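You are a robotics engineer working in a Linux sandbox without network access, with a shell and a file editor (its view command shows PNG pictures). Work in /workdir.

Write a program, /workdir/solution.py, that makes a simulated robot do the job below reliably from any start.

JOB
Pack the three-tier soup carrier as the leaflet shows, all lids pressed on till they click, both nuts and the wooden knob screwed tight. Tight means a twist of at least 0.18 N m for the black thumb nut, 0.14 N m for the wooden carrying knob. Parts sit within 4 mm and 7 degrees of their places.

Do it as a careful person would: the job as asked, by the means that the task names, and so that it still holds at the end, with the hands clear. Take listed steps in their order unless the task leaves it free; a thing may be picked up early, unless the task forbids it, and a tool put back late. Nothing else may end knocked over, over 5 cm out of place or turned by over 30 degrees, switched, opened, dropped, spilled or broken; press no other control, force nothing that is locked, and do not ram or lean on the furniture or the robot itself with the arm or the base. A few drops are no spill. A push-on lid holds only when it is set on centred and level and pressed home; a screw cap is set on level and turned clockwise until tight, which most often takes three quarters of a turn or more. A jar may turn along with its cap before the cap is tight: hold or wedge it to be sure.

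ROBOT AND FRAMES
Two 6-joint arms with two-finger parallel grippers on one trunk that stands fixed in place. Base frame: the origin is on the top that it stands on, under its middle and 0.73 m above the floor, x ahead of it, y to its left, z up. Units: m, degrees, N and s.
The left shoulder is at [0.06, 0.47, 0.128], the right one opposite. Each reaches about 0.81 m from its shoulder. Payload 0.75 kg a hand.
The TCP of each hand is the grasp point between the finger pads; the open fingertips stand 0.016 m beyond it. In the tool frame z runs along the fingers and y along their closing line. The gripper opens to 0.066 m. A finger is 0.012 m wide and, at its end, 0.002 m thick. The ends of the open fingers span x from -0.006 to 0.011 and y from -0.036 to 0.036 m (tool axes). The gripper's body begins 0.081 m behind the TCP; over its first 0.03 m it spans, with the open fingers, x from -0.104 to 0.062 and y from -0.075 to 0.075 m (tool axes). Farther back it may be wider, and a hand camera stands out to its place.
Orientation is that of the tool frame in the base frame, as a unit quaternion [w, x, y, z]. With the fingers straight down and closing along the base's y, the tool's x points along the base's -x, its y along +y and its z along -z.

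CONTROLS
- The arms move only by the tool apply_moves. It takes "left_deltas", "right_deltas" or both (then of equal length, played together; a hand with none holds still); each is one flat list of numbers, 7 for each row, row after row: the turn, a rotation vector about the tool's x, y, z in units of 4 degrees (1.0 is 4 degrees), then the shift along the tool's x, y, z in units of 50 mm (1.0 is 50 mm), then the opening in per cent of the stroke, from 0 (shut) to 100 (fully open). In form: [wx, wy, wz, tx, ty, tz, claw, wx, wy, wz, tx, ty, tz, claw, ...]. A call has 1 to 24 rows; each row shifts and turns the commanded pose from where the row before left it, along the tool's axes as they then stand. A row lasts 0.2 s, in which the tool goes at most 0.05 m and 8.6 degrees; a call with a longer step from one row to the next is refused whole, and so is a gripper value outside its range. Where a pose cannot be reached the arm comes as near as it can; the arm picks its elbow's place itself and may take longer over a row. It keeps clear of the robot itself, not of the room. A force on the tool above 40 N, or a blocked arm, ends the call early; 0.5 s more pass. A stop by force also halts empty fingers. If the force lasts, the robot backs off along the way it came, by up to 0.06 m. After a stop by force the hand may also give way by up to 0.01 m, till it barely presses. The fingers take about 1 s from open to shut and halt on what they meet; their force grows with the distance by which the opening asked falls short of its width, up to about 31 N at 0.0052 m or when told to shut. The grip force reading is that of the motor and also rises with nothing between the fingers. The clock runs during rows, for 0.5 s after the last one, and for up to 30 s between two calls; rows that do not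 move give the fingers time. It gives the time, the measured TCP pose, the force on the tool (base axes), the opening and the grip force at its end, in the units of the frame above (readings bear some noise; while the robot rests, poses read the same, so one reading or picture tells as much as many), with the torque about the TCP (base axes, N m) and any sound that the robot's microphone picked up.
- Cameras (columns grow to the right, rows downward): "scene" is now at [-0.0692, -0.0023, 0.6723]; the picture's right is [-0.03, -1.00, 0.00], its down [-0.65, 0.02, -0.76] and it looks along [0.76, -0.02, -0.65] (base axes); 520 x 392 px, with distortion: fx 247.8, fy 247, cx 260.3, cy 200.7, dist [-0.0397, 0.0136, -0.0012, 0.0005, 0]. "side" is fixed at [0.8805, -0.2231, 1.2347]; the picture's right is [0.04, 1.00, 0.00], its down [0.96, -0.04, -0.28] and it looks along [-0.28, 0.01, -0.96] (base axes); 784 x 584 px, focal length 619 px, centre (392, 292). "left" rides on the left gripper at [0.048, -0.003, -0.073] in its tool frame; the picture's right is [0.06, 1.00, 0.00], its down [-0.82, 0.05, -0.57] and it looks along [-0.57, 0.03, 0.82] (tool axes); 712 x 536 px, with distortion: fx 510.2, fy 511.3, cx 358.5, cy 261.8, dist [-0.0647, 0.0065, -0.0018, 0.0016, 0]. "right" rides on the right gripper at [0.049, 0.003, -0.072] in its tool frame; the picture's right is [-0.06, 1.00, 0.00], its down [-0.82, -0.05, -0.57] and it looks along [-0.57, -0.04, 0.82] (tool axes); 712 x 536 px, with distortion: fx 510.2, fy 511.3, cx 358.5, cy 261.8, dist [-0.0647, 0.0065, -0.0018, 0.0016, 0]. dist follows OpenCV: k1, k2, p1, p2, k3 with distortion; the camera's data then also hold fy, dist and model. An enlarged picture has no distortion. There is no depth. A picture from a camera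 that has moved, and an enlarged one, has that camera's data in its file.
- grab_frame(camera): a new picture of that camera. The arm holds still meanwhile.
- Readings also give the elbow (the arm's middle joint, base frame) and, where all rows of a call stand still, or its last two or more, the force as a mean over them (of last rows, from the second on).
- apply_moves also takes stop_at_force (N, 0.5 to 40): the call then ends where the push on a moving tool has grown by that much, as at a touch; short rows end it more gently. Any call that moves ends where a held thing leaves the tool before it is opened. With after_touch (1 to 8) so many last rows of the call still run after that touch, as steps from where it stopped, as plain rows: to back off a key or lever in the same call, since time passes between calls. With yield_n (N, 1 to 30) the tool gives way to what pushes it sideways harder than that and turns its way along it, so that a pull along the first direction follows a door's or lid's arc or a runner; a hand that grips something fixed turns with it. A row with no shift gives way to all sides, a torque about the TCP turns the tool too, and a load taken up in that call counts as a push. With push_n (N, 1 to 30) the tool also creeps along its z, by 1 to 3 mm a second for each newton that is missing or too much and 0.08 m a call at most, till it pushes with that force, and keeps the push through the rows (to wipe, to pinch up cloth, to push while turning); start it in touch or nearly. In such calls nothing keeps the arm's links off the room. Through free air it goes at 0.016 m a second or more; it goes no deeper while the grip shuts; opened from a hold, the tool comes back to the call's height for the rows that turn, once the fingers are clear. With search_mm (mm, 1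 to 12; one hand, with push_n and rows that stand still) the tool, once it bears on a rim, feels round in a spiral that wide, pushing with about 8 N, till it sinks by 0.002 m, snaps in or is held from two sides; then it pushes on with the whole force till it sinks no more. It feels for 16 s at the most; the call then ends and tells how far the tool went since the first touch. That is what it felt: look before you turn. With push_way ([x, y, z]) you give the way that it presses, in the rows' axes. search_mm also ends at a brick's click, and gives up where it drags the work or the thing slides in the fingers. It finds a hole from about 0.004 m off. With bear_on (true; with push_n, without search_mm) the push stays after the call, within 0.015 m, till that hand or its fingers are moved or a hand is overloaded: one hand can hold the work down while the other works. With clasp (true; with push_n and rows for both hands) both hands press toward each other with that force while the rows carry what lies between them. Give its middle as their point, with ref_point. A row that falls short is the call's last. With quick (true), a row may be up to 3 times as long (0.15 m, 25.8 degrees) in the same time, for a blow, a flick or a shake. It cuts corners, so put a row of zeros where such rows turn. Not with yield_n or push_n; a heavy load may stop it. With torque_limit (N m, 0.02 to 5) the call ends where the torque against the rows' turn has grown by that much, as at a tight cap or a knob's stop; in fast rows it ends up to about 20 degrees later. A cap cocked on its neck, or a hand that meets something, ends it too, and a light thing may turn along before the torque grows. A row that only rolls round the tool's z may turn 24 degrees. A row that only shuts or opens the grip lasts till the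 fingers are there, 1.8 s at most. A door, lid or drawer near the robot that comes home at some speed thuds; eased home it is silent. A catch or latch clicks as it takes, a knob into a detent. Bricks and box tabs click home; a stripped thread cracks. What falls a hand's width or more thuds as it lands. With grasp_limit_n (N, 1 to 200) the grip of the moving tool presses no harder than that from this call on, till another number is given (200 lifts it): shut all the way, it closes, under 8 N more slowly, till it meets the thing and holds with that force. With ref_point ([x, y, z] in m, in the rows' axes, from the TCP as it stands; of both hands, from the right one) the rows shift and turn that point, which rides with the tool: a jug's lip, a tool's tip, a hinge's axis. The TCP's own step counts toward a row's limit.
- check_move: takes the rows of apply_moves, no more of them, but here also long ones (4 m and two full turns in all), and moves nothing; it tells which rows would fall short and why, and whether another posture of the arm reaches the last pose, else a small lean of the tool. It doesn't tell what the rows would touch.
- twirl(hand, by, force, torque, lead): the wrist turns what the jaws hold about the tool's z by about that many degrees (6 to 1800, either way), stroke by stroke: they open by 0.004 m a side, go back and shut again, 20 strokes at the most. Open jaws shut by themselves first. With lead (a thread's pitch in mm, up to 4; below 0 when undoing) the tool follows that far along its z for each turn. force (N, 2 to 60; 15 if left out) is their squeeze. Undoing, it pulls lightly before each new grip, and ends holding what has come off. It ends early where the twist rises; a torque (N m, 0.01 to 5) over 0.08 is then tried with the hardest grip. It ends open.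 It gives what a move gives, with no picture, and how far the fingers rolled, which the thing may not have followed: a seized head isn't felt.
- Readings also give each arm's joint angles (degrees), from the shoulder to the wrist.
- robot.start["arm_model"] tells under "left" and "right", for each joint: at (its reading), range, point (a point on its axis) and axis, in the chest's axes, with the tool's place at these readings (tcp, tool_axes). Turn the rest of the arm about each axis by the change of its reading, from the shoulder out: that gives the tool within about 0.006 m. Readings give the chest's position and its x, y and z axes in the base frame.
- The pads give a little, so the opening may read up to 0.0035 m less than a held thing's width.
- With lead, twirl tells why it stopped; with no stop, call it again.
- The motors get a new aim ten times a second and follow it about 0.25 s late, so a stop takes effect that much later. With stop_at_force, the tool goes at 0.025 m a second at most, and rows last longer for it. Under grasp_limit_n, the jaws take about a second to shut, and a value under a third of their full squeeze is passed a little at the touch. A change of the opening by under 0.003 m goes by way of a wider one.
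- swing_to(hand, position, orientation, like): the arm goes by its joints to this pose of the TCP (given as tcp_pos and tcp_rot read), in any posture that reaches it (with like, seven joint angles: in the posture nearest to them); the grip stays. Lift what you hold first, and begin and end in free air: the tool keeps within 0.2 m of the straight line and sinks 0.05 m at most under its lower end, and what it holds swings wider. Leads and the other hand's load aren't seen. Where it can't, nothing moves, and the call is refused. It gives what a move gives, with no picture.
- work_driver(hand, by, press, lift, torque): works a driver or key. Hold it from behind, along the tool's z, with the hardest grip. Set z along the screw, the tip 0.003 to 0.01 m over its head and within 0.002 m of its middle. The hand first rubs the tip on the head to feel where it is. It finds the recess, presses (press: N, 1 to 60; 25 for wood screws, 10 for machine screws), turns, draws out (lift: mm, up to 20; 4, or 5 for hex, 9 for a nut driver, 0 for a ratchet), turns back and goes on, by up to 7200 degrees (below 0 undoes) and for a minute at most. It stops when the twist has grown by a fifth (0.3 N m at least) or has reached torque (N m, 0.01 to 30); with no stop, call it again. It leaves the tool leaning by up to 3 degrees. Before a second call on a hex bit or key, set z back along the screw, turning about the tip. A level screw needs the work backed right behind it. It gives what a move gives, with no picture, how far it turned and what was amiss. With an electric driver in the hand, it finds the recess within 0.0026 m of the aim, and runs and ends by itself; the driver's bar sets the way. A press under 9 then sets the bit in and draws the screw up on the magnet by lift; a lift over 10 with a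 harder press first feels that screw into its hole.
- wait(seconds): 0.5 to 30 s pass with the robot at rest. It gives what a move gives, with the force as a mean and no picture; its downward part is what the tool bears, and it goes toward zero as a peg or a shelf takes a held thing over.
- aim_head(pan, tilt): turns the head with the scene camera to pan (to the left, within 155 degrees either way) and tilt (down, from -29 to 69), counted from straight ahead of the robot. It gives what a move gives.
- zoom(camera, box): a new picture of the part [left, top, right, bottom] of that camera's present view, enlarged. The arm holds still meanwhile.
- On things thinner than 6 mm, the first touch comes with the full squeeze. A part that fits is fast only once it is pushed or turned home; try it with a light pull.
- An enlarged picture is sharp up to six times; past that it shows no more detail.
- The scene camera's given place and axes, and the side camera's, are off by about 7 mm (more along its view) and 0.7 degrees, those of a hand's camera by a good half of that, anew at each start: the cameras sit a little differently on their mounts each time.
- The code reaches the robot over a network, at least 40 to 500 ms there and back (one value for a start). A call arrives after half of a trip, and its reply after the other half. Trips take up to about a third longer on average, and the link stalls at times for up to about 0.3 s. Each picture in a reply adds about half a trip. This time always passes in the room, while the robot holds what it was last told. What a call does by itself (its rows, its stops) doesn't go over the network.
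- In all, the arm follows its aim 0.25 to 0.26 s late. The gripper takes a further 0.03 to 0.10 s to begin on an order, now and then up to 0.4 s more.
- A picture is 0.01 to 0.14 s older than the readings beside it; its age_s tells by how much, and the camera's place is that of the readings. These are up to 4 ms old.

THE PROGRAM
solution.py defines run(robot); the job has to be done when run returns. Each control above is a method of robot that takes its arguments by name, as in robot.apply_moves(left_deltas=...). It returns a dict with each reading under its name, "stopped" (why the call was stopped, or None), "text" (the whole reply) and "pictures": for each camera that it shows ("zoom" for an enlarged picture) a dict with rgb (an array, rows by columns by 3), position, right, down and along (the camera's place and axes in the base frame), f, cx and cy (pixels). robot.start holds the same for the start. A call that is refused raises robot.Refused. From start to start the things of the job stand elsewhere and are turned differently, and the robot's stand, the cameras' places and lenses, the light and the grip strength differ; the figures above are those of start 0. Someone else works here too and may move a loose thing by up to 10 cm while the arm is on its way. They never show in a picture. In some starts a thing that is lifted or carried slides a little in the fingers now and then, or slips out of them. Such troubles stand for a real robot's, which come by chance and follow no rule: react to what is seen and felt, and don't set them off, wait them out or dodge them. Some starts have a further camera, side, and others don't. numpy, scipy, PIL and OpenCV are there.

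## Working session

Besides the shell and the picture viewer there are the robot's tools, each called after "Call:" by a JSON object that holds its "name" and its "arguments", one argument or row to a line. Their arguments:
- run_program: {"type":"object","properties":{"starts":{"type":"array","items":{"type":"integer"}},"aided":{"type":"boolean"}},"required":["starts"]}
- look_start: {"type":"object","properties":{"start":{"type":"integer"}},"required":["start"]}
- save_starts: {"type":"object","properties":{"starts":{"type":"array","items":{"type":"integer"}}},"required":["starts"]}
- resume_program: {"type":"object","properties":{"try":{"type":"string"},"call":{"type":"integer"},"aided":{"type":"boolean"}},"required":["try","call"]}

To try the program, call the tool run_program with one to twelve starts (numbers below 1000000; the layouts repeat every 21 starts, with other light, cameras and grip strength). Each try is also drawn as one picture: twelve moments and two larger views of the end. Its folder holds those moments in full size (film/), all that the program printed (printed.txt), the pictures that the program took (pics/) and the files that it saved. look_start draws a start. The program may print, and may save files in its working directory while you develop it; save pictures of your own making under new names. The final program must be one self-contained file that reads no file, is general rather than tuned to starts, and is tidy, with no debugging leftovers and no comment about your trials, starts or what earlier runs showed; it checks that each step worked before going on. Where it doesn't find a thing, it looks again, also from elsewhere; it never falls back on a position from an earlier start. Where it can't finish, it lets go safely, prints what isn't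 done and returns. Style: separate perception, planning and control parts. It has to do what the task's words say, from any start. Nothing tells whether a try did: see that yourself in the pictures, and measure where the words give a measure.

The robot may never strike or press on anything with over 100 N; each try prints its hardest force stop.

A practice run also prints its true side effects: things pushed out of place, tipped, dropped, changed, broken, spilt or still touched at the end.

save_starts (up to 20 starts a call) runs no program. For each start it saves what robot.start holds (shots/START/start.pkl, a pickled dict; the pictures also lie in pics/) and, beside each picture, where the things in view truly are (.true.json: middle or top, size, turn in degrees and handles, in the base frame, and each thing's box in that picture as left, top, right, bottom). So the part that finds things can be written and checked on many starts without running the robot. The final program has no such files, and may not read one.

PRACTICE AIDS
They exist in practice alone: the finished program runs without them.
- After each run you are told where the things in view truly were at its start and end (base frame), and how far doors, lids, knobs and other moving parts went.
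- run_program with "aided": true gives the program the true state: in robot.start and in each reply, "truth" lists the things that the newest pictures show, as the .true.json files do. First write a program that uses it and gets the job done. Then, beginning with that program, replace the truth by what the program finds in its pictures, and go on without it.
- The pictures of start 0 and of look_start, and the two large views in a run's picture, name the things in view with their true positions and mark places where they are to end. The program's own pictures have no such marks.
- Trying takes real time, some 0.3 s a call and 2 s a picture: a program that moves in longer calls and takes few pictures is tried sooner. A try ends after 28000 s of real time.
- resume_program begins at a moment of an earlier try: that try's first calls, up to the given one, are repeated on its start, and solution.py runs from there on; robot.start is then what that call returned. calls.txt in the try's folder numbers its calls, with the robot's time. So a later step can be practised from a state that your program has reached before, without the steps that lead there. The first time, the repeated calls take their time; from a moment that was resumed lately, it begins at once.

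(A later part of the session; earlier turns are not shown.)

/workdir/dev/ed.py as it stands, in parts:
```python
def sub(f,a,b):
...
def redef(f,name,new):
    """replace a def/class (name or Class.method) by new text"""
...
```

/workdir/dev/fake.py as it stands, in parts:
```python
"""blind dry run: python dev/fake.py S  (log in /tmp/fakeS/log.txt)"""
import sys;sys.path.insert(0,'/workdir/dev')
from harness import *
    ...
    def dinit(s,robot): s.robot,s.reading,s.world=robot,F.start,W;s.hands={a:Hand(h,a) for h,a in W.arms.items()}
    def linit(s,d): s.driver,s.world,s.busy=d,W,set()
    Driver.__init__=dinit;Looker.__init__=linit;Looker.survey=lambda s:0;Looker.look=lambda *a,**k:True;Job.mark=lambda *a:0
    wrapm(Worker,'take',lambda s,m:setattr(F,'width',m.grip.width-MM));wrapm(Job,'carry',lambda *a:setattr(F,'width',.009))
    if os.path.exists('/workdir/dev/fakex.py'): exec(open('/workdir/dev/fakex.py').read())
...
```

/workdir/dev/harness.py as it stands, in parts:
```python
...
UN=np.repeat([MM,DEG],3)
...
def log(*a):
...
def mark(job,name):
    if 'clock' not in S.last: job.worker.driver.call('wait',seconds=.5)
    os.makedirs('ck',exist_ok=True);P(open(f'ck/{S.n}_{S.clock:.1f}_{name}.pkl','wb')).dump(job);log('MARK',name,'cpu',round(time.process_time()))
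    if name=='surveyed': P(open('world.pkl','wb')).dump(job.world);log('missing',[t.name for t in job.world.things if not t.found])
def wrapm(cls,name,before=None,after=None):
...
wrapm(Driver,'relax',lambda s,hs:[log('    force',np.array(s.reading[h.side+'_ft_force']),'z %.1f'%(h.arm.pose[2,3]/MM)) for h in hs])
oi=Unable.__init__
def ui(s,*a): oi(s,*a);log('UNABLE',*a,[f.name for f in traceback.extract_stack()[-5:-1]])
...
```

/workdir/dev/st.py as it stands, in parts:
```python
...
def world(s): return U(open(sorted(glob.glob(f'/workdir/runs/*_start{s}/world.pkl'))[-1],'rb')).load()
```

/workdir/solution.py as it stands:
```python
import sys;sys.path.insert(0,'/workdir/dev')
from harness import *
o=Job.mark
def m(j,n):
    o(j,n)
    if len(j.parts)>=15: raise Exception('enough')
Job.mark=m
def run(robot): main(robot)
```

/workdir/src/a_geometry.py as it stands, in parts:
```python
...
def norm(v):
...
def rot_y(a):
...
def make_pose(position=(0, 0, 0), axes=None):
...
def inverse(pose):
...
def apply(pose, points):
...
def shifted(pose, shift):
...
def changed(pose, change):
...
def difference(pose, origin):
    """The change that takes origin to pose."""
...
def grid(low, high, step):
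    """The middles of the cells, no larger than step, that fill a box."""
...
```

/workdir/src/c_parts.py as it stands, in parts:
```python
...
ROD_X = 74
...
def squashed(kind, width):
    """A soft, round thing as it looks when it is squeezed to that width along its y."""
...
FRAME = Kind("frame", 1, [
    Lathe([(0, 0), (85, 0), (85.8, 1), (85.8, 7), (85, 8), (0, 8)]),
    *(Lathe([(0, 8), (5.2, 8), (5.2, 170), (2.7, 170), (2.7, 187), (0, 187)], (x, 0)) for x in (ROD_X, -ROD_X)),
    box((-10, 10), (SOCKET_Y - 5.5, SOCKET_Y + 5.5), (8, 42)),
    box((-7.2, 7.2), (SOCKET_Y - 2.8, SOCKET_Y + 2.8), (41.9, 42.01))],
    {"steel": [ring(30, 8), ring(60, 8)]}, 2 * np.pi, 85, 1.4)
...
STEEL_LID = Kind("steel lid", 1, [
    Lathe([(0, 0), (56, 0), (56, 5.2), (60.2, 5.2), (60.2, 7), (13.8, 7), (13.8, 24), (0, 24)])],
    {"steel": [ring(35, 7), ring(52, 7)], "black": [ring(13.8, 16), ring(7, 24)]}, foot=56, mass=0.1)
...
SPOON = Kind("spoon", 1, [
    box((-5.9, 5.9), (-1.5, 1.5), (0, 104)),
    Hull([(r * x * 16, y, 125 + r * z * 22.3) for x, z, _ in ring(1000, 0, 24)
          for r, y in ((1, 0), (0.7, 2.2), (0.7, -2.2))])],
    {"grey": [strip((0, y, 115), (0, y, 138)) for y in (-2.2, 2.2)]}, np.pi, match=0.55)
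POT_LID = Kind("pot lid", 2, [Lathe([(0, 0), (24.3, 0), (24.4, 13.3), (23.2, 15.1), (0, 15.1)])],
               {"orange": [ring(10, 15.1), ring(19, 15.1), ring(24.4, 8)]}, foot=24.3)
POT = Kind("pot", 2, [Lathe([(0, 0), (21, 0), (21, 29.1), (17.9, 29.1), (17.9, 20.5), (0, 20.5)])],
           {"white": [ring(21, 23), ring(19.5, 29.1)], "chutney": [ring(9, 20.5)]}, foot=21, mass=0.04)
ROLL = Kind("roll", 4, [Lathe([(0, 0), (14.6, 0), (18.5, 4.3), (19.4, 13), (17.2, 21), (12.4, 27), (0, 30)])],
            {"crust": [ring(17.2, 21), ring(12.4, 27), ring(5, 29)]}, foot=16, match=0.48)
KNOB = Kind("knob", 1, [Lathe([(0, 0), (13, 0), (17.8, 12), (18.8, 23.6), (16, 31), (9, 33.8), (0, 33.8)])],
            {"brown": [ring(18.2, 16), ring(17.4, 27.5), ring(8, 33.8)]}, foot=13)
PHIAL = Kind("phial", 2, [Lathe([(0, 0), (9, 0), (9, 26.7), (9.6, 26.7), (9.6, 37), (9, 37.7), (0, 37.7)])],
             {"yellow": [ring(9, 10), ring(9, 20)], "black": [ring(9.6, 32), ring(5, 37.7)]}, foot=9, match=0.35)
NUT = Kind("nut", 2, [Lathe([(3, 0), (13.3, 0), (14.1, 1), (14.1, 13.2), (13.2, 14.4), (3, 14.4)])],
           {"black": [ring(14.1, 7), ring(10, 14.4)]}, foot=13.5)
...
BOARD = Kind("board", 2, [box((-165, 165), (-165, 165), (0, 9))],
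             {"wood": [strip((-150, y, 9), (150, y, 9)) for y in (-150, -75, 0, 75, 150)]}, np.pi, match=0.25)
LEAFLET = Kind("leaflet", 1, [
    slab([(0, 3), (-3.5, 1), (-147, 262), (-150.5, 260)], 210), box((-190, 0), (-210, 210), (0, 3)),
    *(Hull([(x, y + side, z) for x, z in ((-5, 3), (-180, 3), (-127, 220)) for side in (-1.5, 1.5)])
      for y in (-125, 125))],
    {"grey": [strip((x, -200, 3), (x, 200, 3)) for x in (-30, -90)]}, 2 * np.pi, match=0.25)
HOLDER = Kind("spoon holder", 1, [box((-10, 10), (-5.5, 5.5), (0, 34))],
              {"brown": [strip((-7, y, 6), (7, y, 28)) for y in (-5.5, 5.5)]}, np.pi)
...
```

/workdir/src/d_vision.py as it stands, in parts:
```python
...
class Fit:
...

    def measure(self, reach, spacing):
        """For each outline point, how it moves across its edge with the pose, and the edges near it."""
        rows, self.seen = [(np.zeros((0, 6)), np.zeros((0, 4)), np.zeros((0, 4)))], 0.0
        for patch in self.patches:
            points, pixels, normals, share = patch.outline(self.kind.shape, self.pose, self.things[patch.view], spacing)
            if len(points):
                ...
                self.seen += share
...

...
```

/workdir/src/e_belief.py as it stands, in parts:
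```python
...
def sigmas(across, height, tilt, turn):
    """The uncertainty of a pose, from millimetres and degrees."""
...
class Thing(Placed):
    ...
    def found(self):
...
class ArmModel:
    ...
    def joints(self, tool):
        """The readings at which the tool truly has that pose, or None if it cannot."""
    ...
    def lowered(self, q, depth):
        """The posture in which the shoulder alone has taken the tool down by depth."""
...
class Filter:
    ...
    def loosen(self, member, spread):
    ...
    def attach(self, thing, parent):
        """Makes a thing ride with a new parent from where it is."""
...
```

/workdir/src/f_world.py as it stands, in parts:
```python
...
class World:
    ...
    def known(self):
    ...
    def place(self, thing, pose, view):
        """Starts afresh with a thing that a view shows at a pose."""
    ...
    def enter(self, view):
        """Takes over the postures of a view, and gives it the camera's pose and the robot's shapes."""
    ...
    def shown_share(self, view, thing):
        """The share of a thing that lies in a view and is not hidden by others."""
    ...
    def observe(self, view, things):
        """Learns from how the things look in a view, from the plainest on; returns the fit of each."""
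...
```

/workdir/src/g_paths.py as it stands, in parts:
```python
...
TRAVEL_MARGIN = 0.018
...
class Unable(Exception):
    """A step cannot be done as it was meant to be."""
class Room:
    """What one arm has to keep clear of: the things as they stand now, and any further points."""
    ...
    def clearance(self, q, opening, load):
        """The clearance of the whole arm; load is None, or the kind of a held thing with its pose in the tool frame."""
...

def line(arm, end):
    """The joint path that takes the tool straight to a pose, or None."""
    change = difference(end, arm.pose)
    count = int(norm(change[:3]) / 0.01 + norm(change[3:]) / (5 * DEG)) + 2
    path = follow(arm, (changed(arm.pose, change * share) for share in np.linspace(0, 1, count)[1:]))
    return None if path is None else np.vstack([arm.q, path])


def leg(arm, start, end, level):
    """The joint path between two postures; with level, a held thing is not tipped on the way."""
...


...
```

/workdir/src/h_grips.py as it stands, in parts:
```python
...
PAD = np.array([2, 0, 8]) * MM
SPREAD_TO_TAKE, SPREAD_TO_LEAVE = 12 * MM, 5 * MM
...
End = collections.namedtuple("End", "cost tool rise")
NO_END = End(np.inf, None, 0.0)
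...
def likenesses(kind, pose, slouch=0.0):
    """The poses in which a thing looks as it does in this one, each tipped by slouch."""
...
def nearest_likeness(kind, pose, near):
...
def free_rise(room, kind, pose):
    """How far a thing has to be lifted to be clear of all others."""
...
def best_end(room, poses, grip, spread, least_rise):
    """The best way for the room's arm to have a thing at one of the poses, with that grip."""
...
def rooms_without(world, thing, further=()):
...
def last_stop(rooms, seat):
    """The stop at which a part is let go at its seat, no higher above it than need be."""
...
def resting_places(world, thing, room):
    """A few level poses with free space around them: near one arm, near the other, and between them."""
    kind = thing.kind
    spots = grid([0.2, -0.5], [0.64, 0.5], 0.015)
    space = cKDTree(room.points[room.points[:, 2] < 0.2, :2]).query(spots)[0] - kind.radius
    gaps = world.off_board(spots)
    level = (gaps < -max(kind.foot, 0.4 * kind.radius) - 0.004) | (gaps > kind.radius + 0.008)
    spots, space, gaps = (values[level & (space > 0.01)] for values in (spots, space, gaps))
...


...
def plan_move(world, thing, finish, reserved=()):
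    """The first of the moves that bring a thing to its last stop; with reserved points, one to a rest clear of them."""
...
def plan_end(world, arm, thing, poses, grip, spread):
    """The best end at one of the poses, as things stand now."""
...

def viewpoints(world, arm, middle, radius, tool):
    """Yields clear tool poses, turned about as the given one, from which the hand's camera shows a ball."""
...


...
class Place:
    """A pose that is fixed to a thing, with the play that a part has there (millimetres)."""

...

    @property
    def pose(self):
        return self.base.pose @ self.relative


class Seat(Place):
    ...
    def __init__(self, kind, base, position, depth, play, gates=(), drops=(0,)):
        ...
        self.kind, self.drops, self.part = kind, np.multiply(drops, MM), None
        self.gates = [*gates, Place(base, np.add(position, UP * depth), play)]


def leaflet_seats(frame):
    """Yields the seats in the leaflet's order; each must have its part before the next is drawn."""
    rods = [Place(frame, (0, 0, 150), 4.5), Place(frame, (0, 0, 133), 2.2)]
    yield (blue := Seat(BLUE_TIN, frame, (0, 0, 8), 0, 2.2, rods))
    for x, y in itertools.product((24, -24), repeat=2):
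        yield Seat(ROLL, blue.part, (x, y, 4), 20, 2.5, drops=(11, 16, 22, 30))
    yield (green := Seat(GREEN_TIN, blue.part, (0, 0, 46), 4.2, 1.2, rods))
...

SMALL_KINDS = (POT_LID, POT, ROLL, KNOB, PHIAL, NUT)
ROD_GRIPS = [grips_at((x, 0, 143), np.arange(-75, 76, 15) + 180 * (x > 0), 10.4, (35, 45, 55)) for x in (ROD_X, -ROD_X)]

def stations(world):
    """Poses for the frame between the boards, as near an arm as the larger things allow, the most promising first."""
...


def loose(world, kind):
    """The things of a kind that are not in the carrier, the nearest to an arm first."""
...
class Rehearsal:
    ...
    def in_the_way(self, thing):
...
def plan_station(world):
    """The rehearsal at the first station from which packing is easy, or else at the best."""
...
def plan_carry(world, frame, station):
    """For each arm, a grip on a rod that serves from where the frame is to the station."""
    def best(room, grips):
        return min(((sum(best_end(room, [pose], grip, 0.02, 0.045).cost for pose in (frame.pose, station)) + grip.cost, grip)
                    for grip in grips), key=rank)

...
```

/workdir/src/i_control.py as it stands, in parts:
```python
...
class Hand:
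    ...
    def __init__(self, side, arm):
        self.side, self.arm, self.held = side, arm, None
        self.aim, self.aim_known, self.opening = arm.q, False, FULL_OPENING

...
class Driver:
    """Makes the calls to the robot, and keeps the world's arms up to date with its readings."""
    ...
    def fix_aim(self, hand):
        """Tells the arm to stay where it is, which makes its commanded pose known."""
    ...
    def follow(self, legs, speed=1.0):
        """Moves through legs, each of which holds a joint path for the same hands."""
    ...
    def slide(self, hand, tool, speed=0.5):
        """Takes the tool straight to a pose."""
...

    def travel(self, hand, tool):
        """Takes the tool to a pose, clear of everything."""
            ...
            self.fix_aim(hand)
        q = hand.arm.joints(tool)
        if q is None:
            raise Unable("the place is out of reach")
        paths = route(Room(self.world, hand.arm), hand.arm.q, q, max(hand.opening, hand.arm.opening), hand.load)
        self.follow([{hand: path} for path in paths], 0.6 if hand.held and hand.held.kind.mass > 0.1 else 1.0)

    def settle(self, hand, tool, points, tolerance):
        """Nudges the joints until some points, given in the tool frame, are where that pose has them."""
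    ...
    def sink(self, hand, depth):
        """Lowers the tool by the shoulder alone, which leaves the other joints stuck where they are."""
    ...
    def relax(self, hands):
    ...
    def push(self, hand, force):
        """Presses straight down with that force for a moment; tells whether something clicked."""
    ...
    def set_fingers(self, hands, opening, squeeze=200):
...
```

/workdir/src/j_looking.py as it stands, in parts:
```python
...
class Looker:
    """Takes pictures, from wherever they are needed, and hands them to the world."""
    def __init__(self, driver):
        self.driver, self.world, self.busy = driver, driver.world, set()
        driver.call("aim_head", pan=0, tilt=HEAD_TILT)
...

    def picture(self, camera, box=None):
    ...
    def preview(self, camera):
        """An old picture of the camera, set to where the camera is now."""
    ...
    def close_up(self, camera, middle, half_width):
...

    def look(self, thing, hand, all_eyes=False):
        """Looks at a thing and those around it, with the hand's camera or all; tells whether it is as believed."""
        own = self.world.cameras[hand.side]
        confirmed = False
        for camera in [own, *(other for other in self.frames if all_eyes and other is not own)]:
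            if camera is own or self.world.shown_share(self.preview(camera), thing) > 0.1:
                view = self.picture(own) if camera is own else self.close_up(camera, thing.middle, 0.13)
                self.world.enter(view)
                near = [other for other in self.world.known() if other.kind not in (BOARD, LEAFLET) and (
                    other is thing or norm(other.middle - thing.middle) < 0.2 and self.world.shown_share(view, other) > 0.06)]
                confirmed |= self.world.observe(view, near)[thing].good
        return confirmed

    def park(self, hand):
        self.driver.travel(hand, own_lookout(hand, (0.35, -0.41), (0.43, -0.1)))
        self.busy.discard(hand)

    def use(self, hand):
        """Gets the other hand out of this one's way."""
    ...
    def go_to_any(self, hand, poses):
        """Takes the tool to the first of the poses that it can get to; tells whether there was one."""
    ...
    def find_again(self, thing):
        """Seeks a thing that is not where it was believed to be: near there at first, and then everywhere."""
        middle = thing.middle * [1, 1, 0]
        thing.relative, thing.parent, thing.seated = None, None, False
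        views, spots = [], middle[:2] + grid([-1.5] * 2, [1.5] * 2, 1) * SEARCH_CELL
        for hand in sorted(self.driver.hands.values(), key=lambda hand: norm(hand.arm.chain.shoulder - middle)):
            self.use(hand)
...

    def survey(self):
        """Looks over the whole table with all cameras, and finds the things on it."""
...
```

View /tmp/m.jpg

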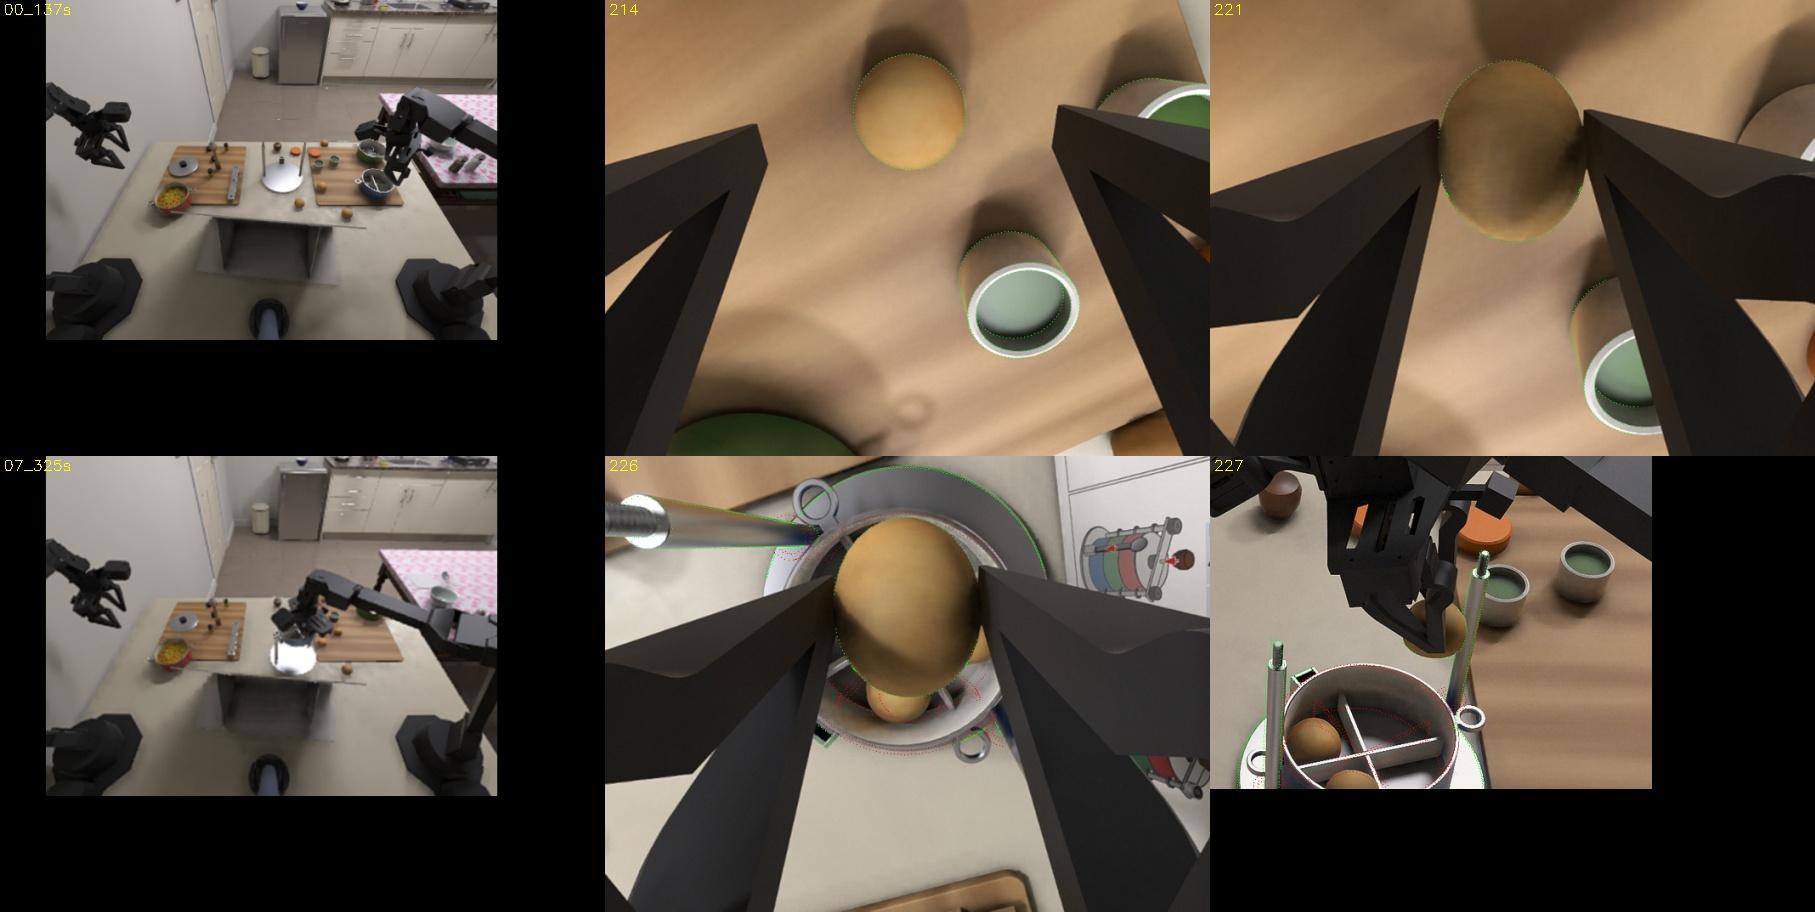

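```bash
cd /workdir
python - <<'EOF'
import sys;sys.path.insert(0,'/workdir/dev')
from ed import *
redef('g','line','''
def line(arm, end):
    """The joint path that takes the tool straight to a pose, or None."""
    change = difference(end, arm.pose)
    count = int(norm(change[:3]) / 0.01 + norm(change[3:]) / (5 * DEG)) + 2
    path = follow(arm, (changed(arm.pose, change * share) for share in np.linspace(0, 1, count)[1:]))
    return None if path is None else np.vstack([arm.q, path])
''')
sub('i','''    def travel(self, hand, tool):''','''    def lift(self, hand, height):
        """Takes the tool straight up to a height, or as near to it as the arm reaches."""
        if not hand.aim_known:
            self.fix_aim(hand)
        for rise in np.arange(height - hand.arm.pose[2, 3], 2 * MM, -4 * MM):
            if (path := line(hand.arm, shifted(hand.arm.pose, rise * UP))) is not None:
                return self.follow([{hand: path}], 0.4)

    def travel(self, hand, tool):''')
sub('i','''        self.side, self.arm, self.held = side, arm, None
''','''        self.side, self.arm, self.held, self.grip = side, arm, None, None
''')
redef('j','Looker.look','''
    def look(self, thing, hand, all_eyes=False):
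        """Looks at a thing and those around it, with the hand's camera or all; tells whether it is as believed."""
        own = self.world.cameras[hand.side]
        confirmed, absent = set(), set()
        for camera in [own, *(other for other in self.frames if other is not own)]:
            wanted = all_eyes or thing not in confirmed
            if camera is own or wanted and self.world.shown_share(self.preview(camera), thing) > 0.1:
                view = self.picture(own) if camera is own else self.close_up(camera, thing.middle, 0.13)
                self.world.enter(view)
                near = [other for other in self.world.known() if other.kind not in (BOARD, LEAFLET) and (
                    other is thing or norm(other.middle - thing.middle) < 0.2 and self.world.shown_share(view, other) > 0.06)]
                fits = self.world.observe(view, near)
                confirmed |= {other for other in near if fits[other].good}
                absent |= {other for other in near if fits[other].absent and not other.parent}
        self.strays = (self.strays | absent) - confirmed
        return thing in confirmed
''')
sub('j','self.driver, self.world, self.busy = driver, driver.world, set()','self.driver, self.world, self.busy, self.strays = driver, driver.world, set(), set()')
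sub('j','''        thing.relative, thing.parent, thing.seated = None, None, False
''','''        thing.relative, thing.parent, thing.seated = None, None, False
        self.strays.discard(thing)
''')
sub('d','''    def measure(self, reach, spacing):''','''    @property
    def absent(self):
        return self.quality < GOOD_FIT / 2 and self.seen > 0.6

    def measure(self, reach, spacing):''')
sub('h','''        self.gates = [*gates, Place(base, np.add(position, UP * depth), play)]
''','''        self.gates = [*gates, Place(base, np.add(position, UP * depth), play)]

    @property
    def filled(self):
        if not self.part or not self.part.found or self.part.parent is not self.base:
            return False
        miss = difference(self.part.pose, nearest_likeness(self.kind, self.pose, self.part.pose))
        return norm(miss[:2]) < 2.8 * MM and abs(miss[2]) < 2 * MM and norm(miss[3:]) < min(6 * DEG, 2.5 * MM / self.kind.radius)
''')
sub('h','''def viewpoints(''','''def plan_rest(world, arm, thing, grip):
    """The best end at which a held thing can be put down."""
    room = Room(world, arm, thing)
    ends = [best_end(room, likenesses(thing.kind, pose, grip.slouch), grip, SPREAD_TO_LEAVE, free_rise(room, thing.kind, pose))
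            for pose in resting_places(world, thing, room)]
    if (end := min([NO_END, *ends], key=rank)) is NO_END:
        raise Unable(f"there is nowhere to put the {thing.name}")
    return end


def viewpoints(''')
sub('h','''    kind = thing.kind
    spots = grid([0.2, -0.5], [0.64, 0.5], 0.015)
''','''    kind = thing.kind
    if kind is SPOON:
        return [holder.pose for holder in world.of(HOLDER)]
    spots = grid([0.2, -0.5], [0.64, 0.5], 0.015)
''')
EOF
cat > src/k_skills.py <<'EOF'
from j_looking import *

# =============================================================================
# Control: taking, placing, pressing and screwing
# =============================================================================

SQUEEZES = {ROLL: 3, POT: 14, PHIAL: 14}
HOVER = 3.5 * MM


def guide_points(thing):
    """The points of a held thing that have to meet their places, in the tool frame."""
    reach = ROD_X * MM if thing.kind.period and thing.kind is not SPOON else 0
    return apply(thing.relative, [[reach, 0, 0], [-reach, 0, 0]])


def fits_grip(kind, grip, opening):
    """Tells whether shut fingers stand as they do around such a thing."""
    least = 0.6 * grip.width if kind is ROLL else max(grip.width - 6 * MM, 0.4 * grip.width)
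    return least < opening < grip.width + 4 * MM


class Worker:
    """The skills of the hands. Each one checks its result, and raises Unable where that is not as it should be."""

    def __init__(self, robot):
        self.driver = Driver(robot)
        self.looker = Looker(self.driver)
        self.world, self.filter, self.hands = self.driver.world, self.driver.world.filter, self.driver.hands

    def check(self, hand, thing, spread, all_eyes=False):
        """Looks at a thing that may have moved by spread, and then allows for more; tells whether it was found."""
        for stretch in (1, 4):
            self.filter.loosen(thing, stretch * spread)
            if self.looker.look(thing, hand, all_eyes or stretch > 1):
                return True
        return False

    def check_held(self, hand, spread, all_eyes=False):
        if not fits_grip(hand.held.kind, hand.grip, hand.arm.opening) or not self.check(hand, hand.held, spread, all_eyes):
            raise Unable(f"the {hand.held.name} is not in the hand as it should be")

    def check_standing(self, hand, thing, spread, all_eyes=False):
        if not self.check(hand, thing, spread, all_eyes):
            self.looker.strays.add(thing)
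        if self.looker.strays:
            raise Unable(f"the {next(iter(self.looker.strays)).name} is not where it was")

    def inspect(self, hand, thing, tool, spread, all_eyes=False):
        """Takes the open hand, turned about as the tool pose, to where it sees a thing well, and checks the thing."""
        hand.opening = FULL_OPENING
        middle = (thing.middle + apply(tool, PAD)) / 2
        self.looker.go_to_any(hand, viewpoints(self.world, hand.arm, middle, thing.kind.shape.radius, tool))
        self.check_standing(hand, thing, spread, all_eyes)

    def reach_for(self, hand, thing, end, opening):
        """Brings the open fingers down around a thing, with a last look on the way."""
        hand.opening, grip = opening, inverse(thing.pose) @ end.tool
        self.driver.travel(hand, shifted(end.tool, end.rise * UP))
        for rise in (min(end.rise, 0.025), 0):
            tool = shifted(end.tool, apply(thing.pose @ grip, PAD) - apply(end.tool, PAD) + rise * UP)
            self.driver.slide(hand, tool)
            self.driver.settle(hand, tool, [PAD], (1.8 if rise and end.cost < 1.2 else 1.1) * MM)
            if rise and thing.kind in SMALL_KINDS:
                self.check_standing(hand, thing, sigmas(0.3, 0.1, 0.1, 0.1))

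    def take(self, move):
        thing, grip, hand = move.thing, move.grip, self.hands[move.arm]
        self.looker.use(hand)
        self.inspect(hand, thing, move.take.tool, sigmas(0.7, 0.1, 0.2, 0.7))
        end = plan_end(self.world, hand.arm, thing, likenesses(thing.kind, thing.pose), grip, SPREAD_TO_TAKE)
        self.reach_for(hand, thing, end, grip.width + SPREAD_TO_TAKE)
        self.driver.set_fingers([hand], 0, SQUEEZES.get(thing.kind, 200))
        if not fits_grip(thing.kind, grip, hand.arm.opening):
            self.driver.set_fingers([hand], grip.width + SPREAD_TO_TAKE)
            raise Unable(f"the fingers missed the {thing.name}")
        self.note_grasp(hand, thing, grip)
        self.driver.lift(hand, end.tool[2, 3] + end.rise)
        self.check_held(hand, sigmas(1.5, 1.5, 3, 3), thing.kind not in SMALL_KINDS)
        return hand

    def note_grasp(self, hand, thing, grip):
        """From now on the thing rides with the hand, drawn to the middle between the fingers."""
        self.filter.attach(thing, hand.arm)
        thing.relative = nearest_likeness(thing.kind, thing.relative, inverse(grip.tool))
        thing.relative = shifted(thing.relative, apply(thing.relative @ grip.tool, PAD) * [0, -1, 0])
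        thing.guise = squashed(ROLL, hand.arm.opening) if thing.kind is ROLL else None
        hand.held, hand.grip, thing.seated = thing, grip, False
        hand.arm.load = (thing.kind.mass, apply(thing.relative, thing.kind.shape.middle))

    def note_release(self, hand, base):
        self.filter.attach(hand.held, base)
        hand.held.guise = hand.held = hand.grip = hand.arm.load = None

    def bring_over(self, hand, move):
        """Takes the held thing to above its goal; returns the end there."""
        thing = hand.held
        poses = likenesses(thing.kind, move.goal, 0 if move.last else move.grip.slouch)
        end = plan_end(self.world, hand.arm, thing, poses, move.grip._replace(tool=inverse(thing.relative)), SPREAD_TO_LEAVE)
        self.driver.travel(hand, shifted(end.tool, end.rise * UP))
        return end

    def pass_gate(self, hand, gate, depth):
        """Lines the held thing up over an edge and lowers it past; tells whether it went."""
        thing, arm = hand.held, hand.arm
        for rough in (True, False):
            q = arm.joints(nearest_likeness(thing.kind, gate.pose, thing.pose) @ inverse(thing.relative))
            if q is None:
                raise Unable("the place is out of reach")
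            hover = arm.tool(arm.lowered(q, -HOVER))
            if rough:
                self.driver.slide(hand, hover)
                self.check_held(hand, sigmas(0.3, 0.3, 0.4, 0.4), True)
        self.driver.settle(hand, hover, guide_points(thing), 0.4 * gate.play)
        self.driver.sink(hand, thing.pose[2, 3] - gate.pose[2, 3] + depth)
        self.check_held(hand, sigmas(0.7, 1, 1.5, 1), thing.kind not in SMALL_KINDS)
        return (apply(arm.pose, guide_points(thing))[:, 2] - gate.pose[2, 3]).max() < -0.4 * depth

    def insert(self, hand, seat, drop):
        """Lowers the held thing through the gates of its seat, to drop above it."""
        thing = hand.held
        self.check_held(hand, sigmas(1, 1, 1.5, 1.5), True)
        for gate in seat.gates:
            depth = gate.pose[2, 3] - seat.pose[2, 3] - drop
            if depth > MM and not any(self.pass_gate(hand, gate, min(depth + MM, 8 * MM)) for _ in range(4)):
                raise Unable(f"the {thing.name} does not go in")
        tool = shifted(nearest_likeness(thing.kind, seat.pose, thing.pose), (drop - 0.5 * MM) * UP) @ inverse(thing.relative)
        if hand.arm.pose[2, 3] > tool[2, 3] + 2.5 * MM and thing.kind not in (NUT, KNOB):
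            self.driver.slide(hand, tool, 0.35)
        if thing.kind is ROLL:
            self.driver.settle(hand, tool, guide_points(thing), 0.9 * MM)

    def press(self, hand, seat):
        """Presses the held lid home, ever harder until it clicks."""
        for force in (5, 10, 15, 20, 26):
            clicked = self.driver.push(hand, force)
            self.check(hand, hand.held, sigmas(0.7, 1.5, 1.5, 1))
            print('  PUSH', force, clicked, difference(hand.held.pose, nearest_likeness(hand.held.kind, seat.pose, hand.held.pose)) / np.repeat([MM, DEG], 3))
            if clicked:
                return

    def let_go(self, hand, end, place, base=None):
        """Leaves the held thing at a place, and checks how it has come to rest."""
        thing = hand.held
        self.driver.set_fingers([hand], hand.grip.width + SPREAD_TO_LEAVE)
        self.note_release(hand, base)
        pose = make_pose([*thing.pose[:2, 3], place[2, 3]], nearest_likeness(thing.kind, place, thing.pose)[:3, :3])
        thing.relative = inverse(base.pose) @ pose if base else pose
        self.driver.lift(hand, end.tool[2, 3] + end.rise)
        self.inspect(hand, thing, end.tool, sigmas(1.5, 1, 1.5, 1.5), True)

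    def put_down(self, hand, end):
        """Sets the held thing down at a resting place."""
        thing = hand.held
        goal = end.tool @ thing.relative
        self.driver.travel(hand, shifted(end.tool, end.rise * UP))
        self.check(hand, thing, sigmas(1, 1, 1.5, 1.5))
        self.driver.slide(hand, shifted(goal, -0.5 * MM * UP) @ inverse(thing.relative), 0.35)
        slouch = hand.grip.slouch
        self.let_go(hand, end, shifted(goal @ make_pose(axes=rot_y(-slouch)), -UP * thing.kind.foot * np.sin(slouch)))

    def carry(self, frame, station):
        """Lifts the frame by its rods with both hands, and sets it down at the station."""
        grips = {self.hands[arm]: grip for arm, grip in plan_carry(self.world, frame, station).items()}
        self.looker.busy = set(grips)
        for hand, grip in grips.items():
            self.inspect(hand, frame, frame.pose @ grip.tool, sigmas(0.7, 0.1, 0.05, 0.7))
        for hand, grip in grips.items():
            self.reach_for(hand, frame, End(0, frame.pose @ grip.tool, ROD_RISE), 0.035)
        try:
            self.driver.set_fingers(grips, 0)
            if not all(fits_grip(FRAME, grip, hand.arm.opening) for hand, grip in grips.items()):
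                raise Unable("the fingers missed the frame")
            legs = carrying_legs(grips, frame.pose, station)
            for hand in grips:
                hand.arm.load = (FRAME.mass / 2, PAD)
            self.driver.follow(legs, 0.35)
            frame.relative = station
        finally:
            for hand in grips:
                hand.arm.load = None
            self.driver.relax(grips)
            self.driver.set_fingers(grips, 0.04)
        for hand in grips:
            self.driver.lift(hand, hand.arm.pose[2, 3] + ROD_RISE)
        for hand, grip in grips.items():
            self.inspect(hand, frame, frame.pose @ grip.tool, sigmas(2, 0.1, 0.05, 1.5))

    def recover(self):
        """After a mishap: frees the hands, and finds whatever has strayed."""
        for hand in self.looker.busy:
            if hand.held and not fits_grip(hand.held.kind, hand.grip, hand.arm.opening):
                self.looker.strays.add(hand.held)
                hand.opening = hand.grip.width + SPREAD_TO_LEAVE
                self.note_release(hand, None)
            self.driver.lift(hand, hand.arm.pose[2, 3] + clearing_rise(Room(self.world, hand.arm), hand.load))
            if hand.held:
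                self.put_down(hand, plan_rest(self.world, hand.arm, hand.held, hand.grip._replace(tool=inverse(hand.held.relative))))
        while self.looker.strays:
            self.looker.find_again(next(iter(self.looker.strays)))
EOF
cat > src/l_job.py <<'EOF'
from k_skills import *

# =============================================================================
# The job
# =============================================================================

TRIES = 7


class Job:
    """Sets the frame where the hands can work in it, and packs it step by step."""

    def __init__(self, robot):
        self.worker = Worker(robot)
        self.world = self.worker.world
        self.frame = self.world.of(FRAME)[0]
        self.plan, self.seats = None, []

    def persist(self, step, *arguments):
        """Repeats a step until it tells that it is done, recovering from mishaps on the way."""
        trouble = None
        for _ in range(TRIES):
            try:
                if trouble:
                    self.worker.recover()
                    trouble = None
                if step(*arguments):
                    return
            except Unable as mishap:
                trouble = mishap
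        raise trouble or Unable("it does not come right")

    def set_aside(self, thing):
        move = plan_move(self.world, thing, self.plan.finishes[thing.kind], self.plan.reserved)
        hand = self.worker.take(move)
        self.worker.put_down(hand, self.worker.bring_over(hand, move))
        return True

    def move_frame(self):
        for thing in self.world.of(*SMALL_KINDS):
            if thing.found and self.plan.in_the_way(thing):
                self.persist(self.set_aside, thing)
        self.worker.carry(self.frame, self.plan.station)
        return True

    def fill(self, seat):
        """Makes one move toward filling a seat; tells whether it is filled."""
        if seat.filled:
            return True
        thing = seat.part = seat.part or loose(self.world, seat.kind)[0]
        move = plan_move(self.world, thing, last_stop(rooms_without(self.world, thing), seat))
        drop = move.goal[2, 3] - seat.pose[2, 3]
        hand = self.worker.take(move)
        end = self.worker.bring_over(hand, move)
        if not move.last:
            self.worker.put_down(hand, end)
            return False
        self.worker.insert(hand, seat, drop)
        if seat.kind in (POT_LID, STEEL_LID):
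            self.worker.press(hand, seat)
        self.worker.let_go(hand, end, seat.pose, seat.base)
        thing.seated = True
        return seat.filled

    def run(self):
        self.worker.looker.survey()
        self.mark('surveyed')
        self.go_on()

    def go_on(self):
        if not self.plan:
            self.plan = plan_station(self.world)
            for thing in self.plan.early:
                self.persist(self.set_aside, thing)
            self.persist(self.move_frame)
            for thing in self.plan.late:
                if thing not in self.plan.early:
                    self.persist(self.set_aside, thing)
            self.mark('carried')
        for number, seat in enumerate(leaflet_seats(self.frame)):
            if number < len(self.seats):
                seat.part = self.seats[number].part
                continue
            self.persist(self.fill, seat)
            seat.part.seated = True
            self.seats.append(seat)
            self.mark('done')

    def mark(self, name):
        pass
EOF
python - <<'EOF'
import sys;sys.path.insert(0,'/workdir/dev')
from ed import *
sub('h','''def stations(world):''','''def stations(world):''')
sub('h','SMALL_KINDS = (','ROD_RISE = 0.045\nSMALL_KINDS = (')
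sub('h','grip, 0.02, 0.045)','grip, 0.02, ROD_RISE)')
open('/workdir/src/h_grips.py','a').write('''

def carrying_legs(grips, start, station):
    """The legs along which hands with these grips lift the frame, carry it and set it down."""
    stops = [start, shifted(start, 0.014 * UP), shifted(station, 0.014 * UP), shifted(station, -MM * UP)]
    legs = [{hand: follow(hand.arm, [changed(a, difference(b, a) * share) @ grip.tool for share in np.linspace(0, 1, 12)])
             for hand, grip in grips.items()} for a, b in zip(stops, stops[1:])]
    if any(path is None for paths in legs for path in paths.values()):
        raise Unable("the frame's way is out of reach")
    return legs
''')
sub('g','''def leg(arm, start''','''def clearing_rise(room, load):
    """How far the hand has to go straight up to be clear of everything."""
    for rise in np.arange(0, 0.2, 0.01):
        q = room.arm.joints(shifted(room.arm.pose, rise * UP))
        if q is not None and room.clearance(q, room.arm.opening, load) > TRAVEL_MARGIN / 2:
            break
    return rise


def leg(arm, start''')
sub('i','''        q = hand.arm.joints(tool)
        if q is None:
            raise Unable("the place is out of reach")
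        paths''','''        q = hand.arm.joints(tool)
        if q is None:
            raise Unable("the place is out of reach")
        if np.abs(q - hand.arm.q).max() < DEG:
            return
        paths''')
sub('/workdir/dev/harness.py',"oi=Unable.__init__","wrapm(Job,'fill',None,lambda c,r,j,s:s.part.found and s.part.parent is s.base and log('SEAT',s.kind.name,r,difference(s.part.pose,nearest_likeness(s.kind,s.pose,s.part.pose))/UN))\nk_skills.print=l_job.print=log\noi=Unable.__init__")
sub('/workdir/dev/fake.py',"s.driver,s.world,s.busy=d,W,set()","s.driver,s.world,s.busy,s.strays=d,W,set(),set()")
sub('/workdir/dev/fake.py',"wrapm(Job,'carry'","wrapm(Worker,'carry'")
sub('/workdir/solution.py','j.parts','j.seats')
EOF
python dev/fake.py 0; grep -c . /tmp/fake0/log.txt; tail -5 /tmp/fake0/log.txt
```

```text
/src/l_job.py", line 31, in persist
    raise trouble or Unable("it does not come right")
  File "/workdir/src/l_job.py", line 27, in persist
    if step(*arguments):
       ~~~~^^^^^^^^^^^^
  File "/workdir/dev/harness.py", line 44, in f
    r=o(*a,**k)
  File "/workdir/src/l_job.py", line 51, in fill
    move = plan_move(self.world, thing, last_stop(rooms_without(self.world, thing), seat))
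  File "/workdir/src/h_grips.py", line 185, in plan_move
    raise Unable(f"no hand can {'take' if start.costs.min() == np.inf else 'place'} the {thing.name}")
g_paths.Unable: no hand can take the pot lid

0 calls 227 sim 590 cpu 24 moves 13 ["227 590s UNABLE no hand can take the pot lid ['persist', 'f', 'fill', 'plan_move']", "227 590s UNABLE no hand can take the pot lid ['persist', 'f', 'fill', 'plan_move']", "227 590s UNABLE no hand can take the pot lid ['persist', 'f', 'fill', 'plan_move']", "227 590s UNABLE no hand can take the pot lid ['persist', 'f', 'fill', 'plan_move']", "227 590s UNABLE no hand can take the pot lid ['persist', 'f', 'fill', 'plan_move']"]
84
227 590s UNABLE no hand can take the pot lid ['persist', 'f', 'fill', 'plan_move']
227 590s UNABLE no hand can take the pot lid ['persist', 'f', 'fill', 'plan_move']
227 590s UNABLE no hand can take the pot lid ['persist', 'f', 'fill', 'plan_move']
227 590s UNABLE no hand can take the pot lid ['persist', 'f', 'fill', 'plan_move']
227 590s UNABLE no hand can take the pot lid ['persist', 'f', 'fill', 'plan_move']
```

```bash
cd /workdir; grep -E 'MOVE|SEAT|PUSH' /tmp/fake0/log.txt | tail -9
```

```text
200 538s   PUSH 26 False [-0.8 -18.4 -34.3 -5.4 0.6 -0.1]
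203 545s SEAT pot lid False [-0.8 -18.4 0.0 0.0 0.0 0.0]
203 545s MOVE pot lid right pitch 10 at [0.6 0.0 19.9] cost 2.9/5.9 [378.6 -86.8 75.0] tilt 0 -> [379.4 -68.4 75.0] SEAT
216 570s   PUSH 5 False [0.0 -0.6 -1.5 -0.2 0.0 -0.0]
218 573s   PUSH 10 False [0.1 -1.7 -4.0 -0.6 0.1 -0.0]
220 577s   PUSH 15 False [0.3 -3.7 -8.0 -1.2 0.1 -0.0]
222 580s   PUSH 20 False [-0.5 -7.3 -16.0 -2.3 0.5 -0.0]
224 583s   PUSH 26 False [-2.9 -13.4 -31.2 -4.2 1.4 -0.1]
227 590s SEAT pot lid False [-2.9 -13.4 0.0 0.0 0.0 0.0]
```

```bash
cd /workdir; sed -i 's/Job.mark=lambda \*a:0/Job.mark=lambda *a:0;Driver.push=lambda *a:True/' dev/fake.py; python dev/fake.py 0
```

```text
0 calls 386 sim 1035 cpu 39 moves 25 []
```

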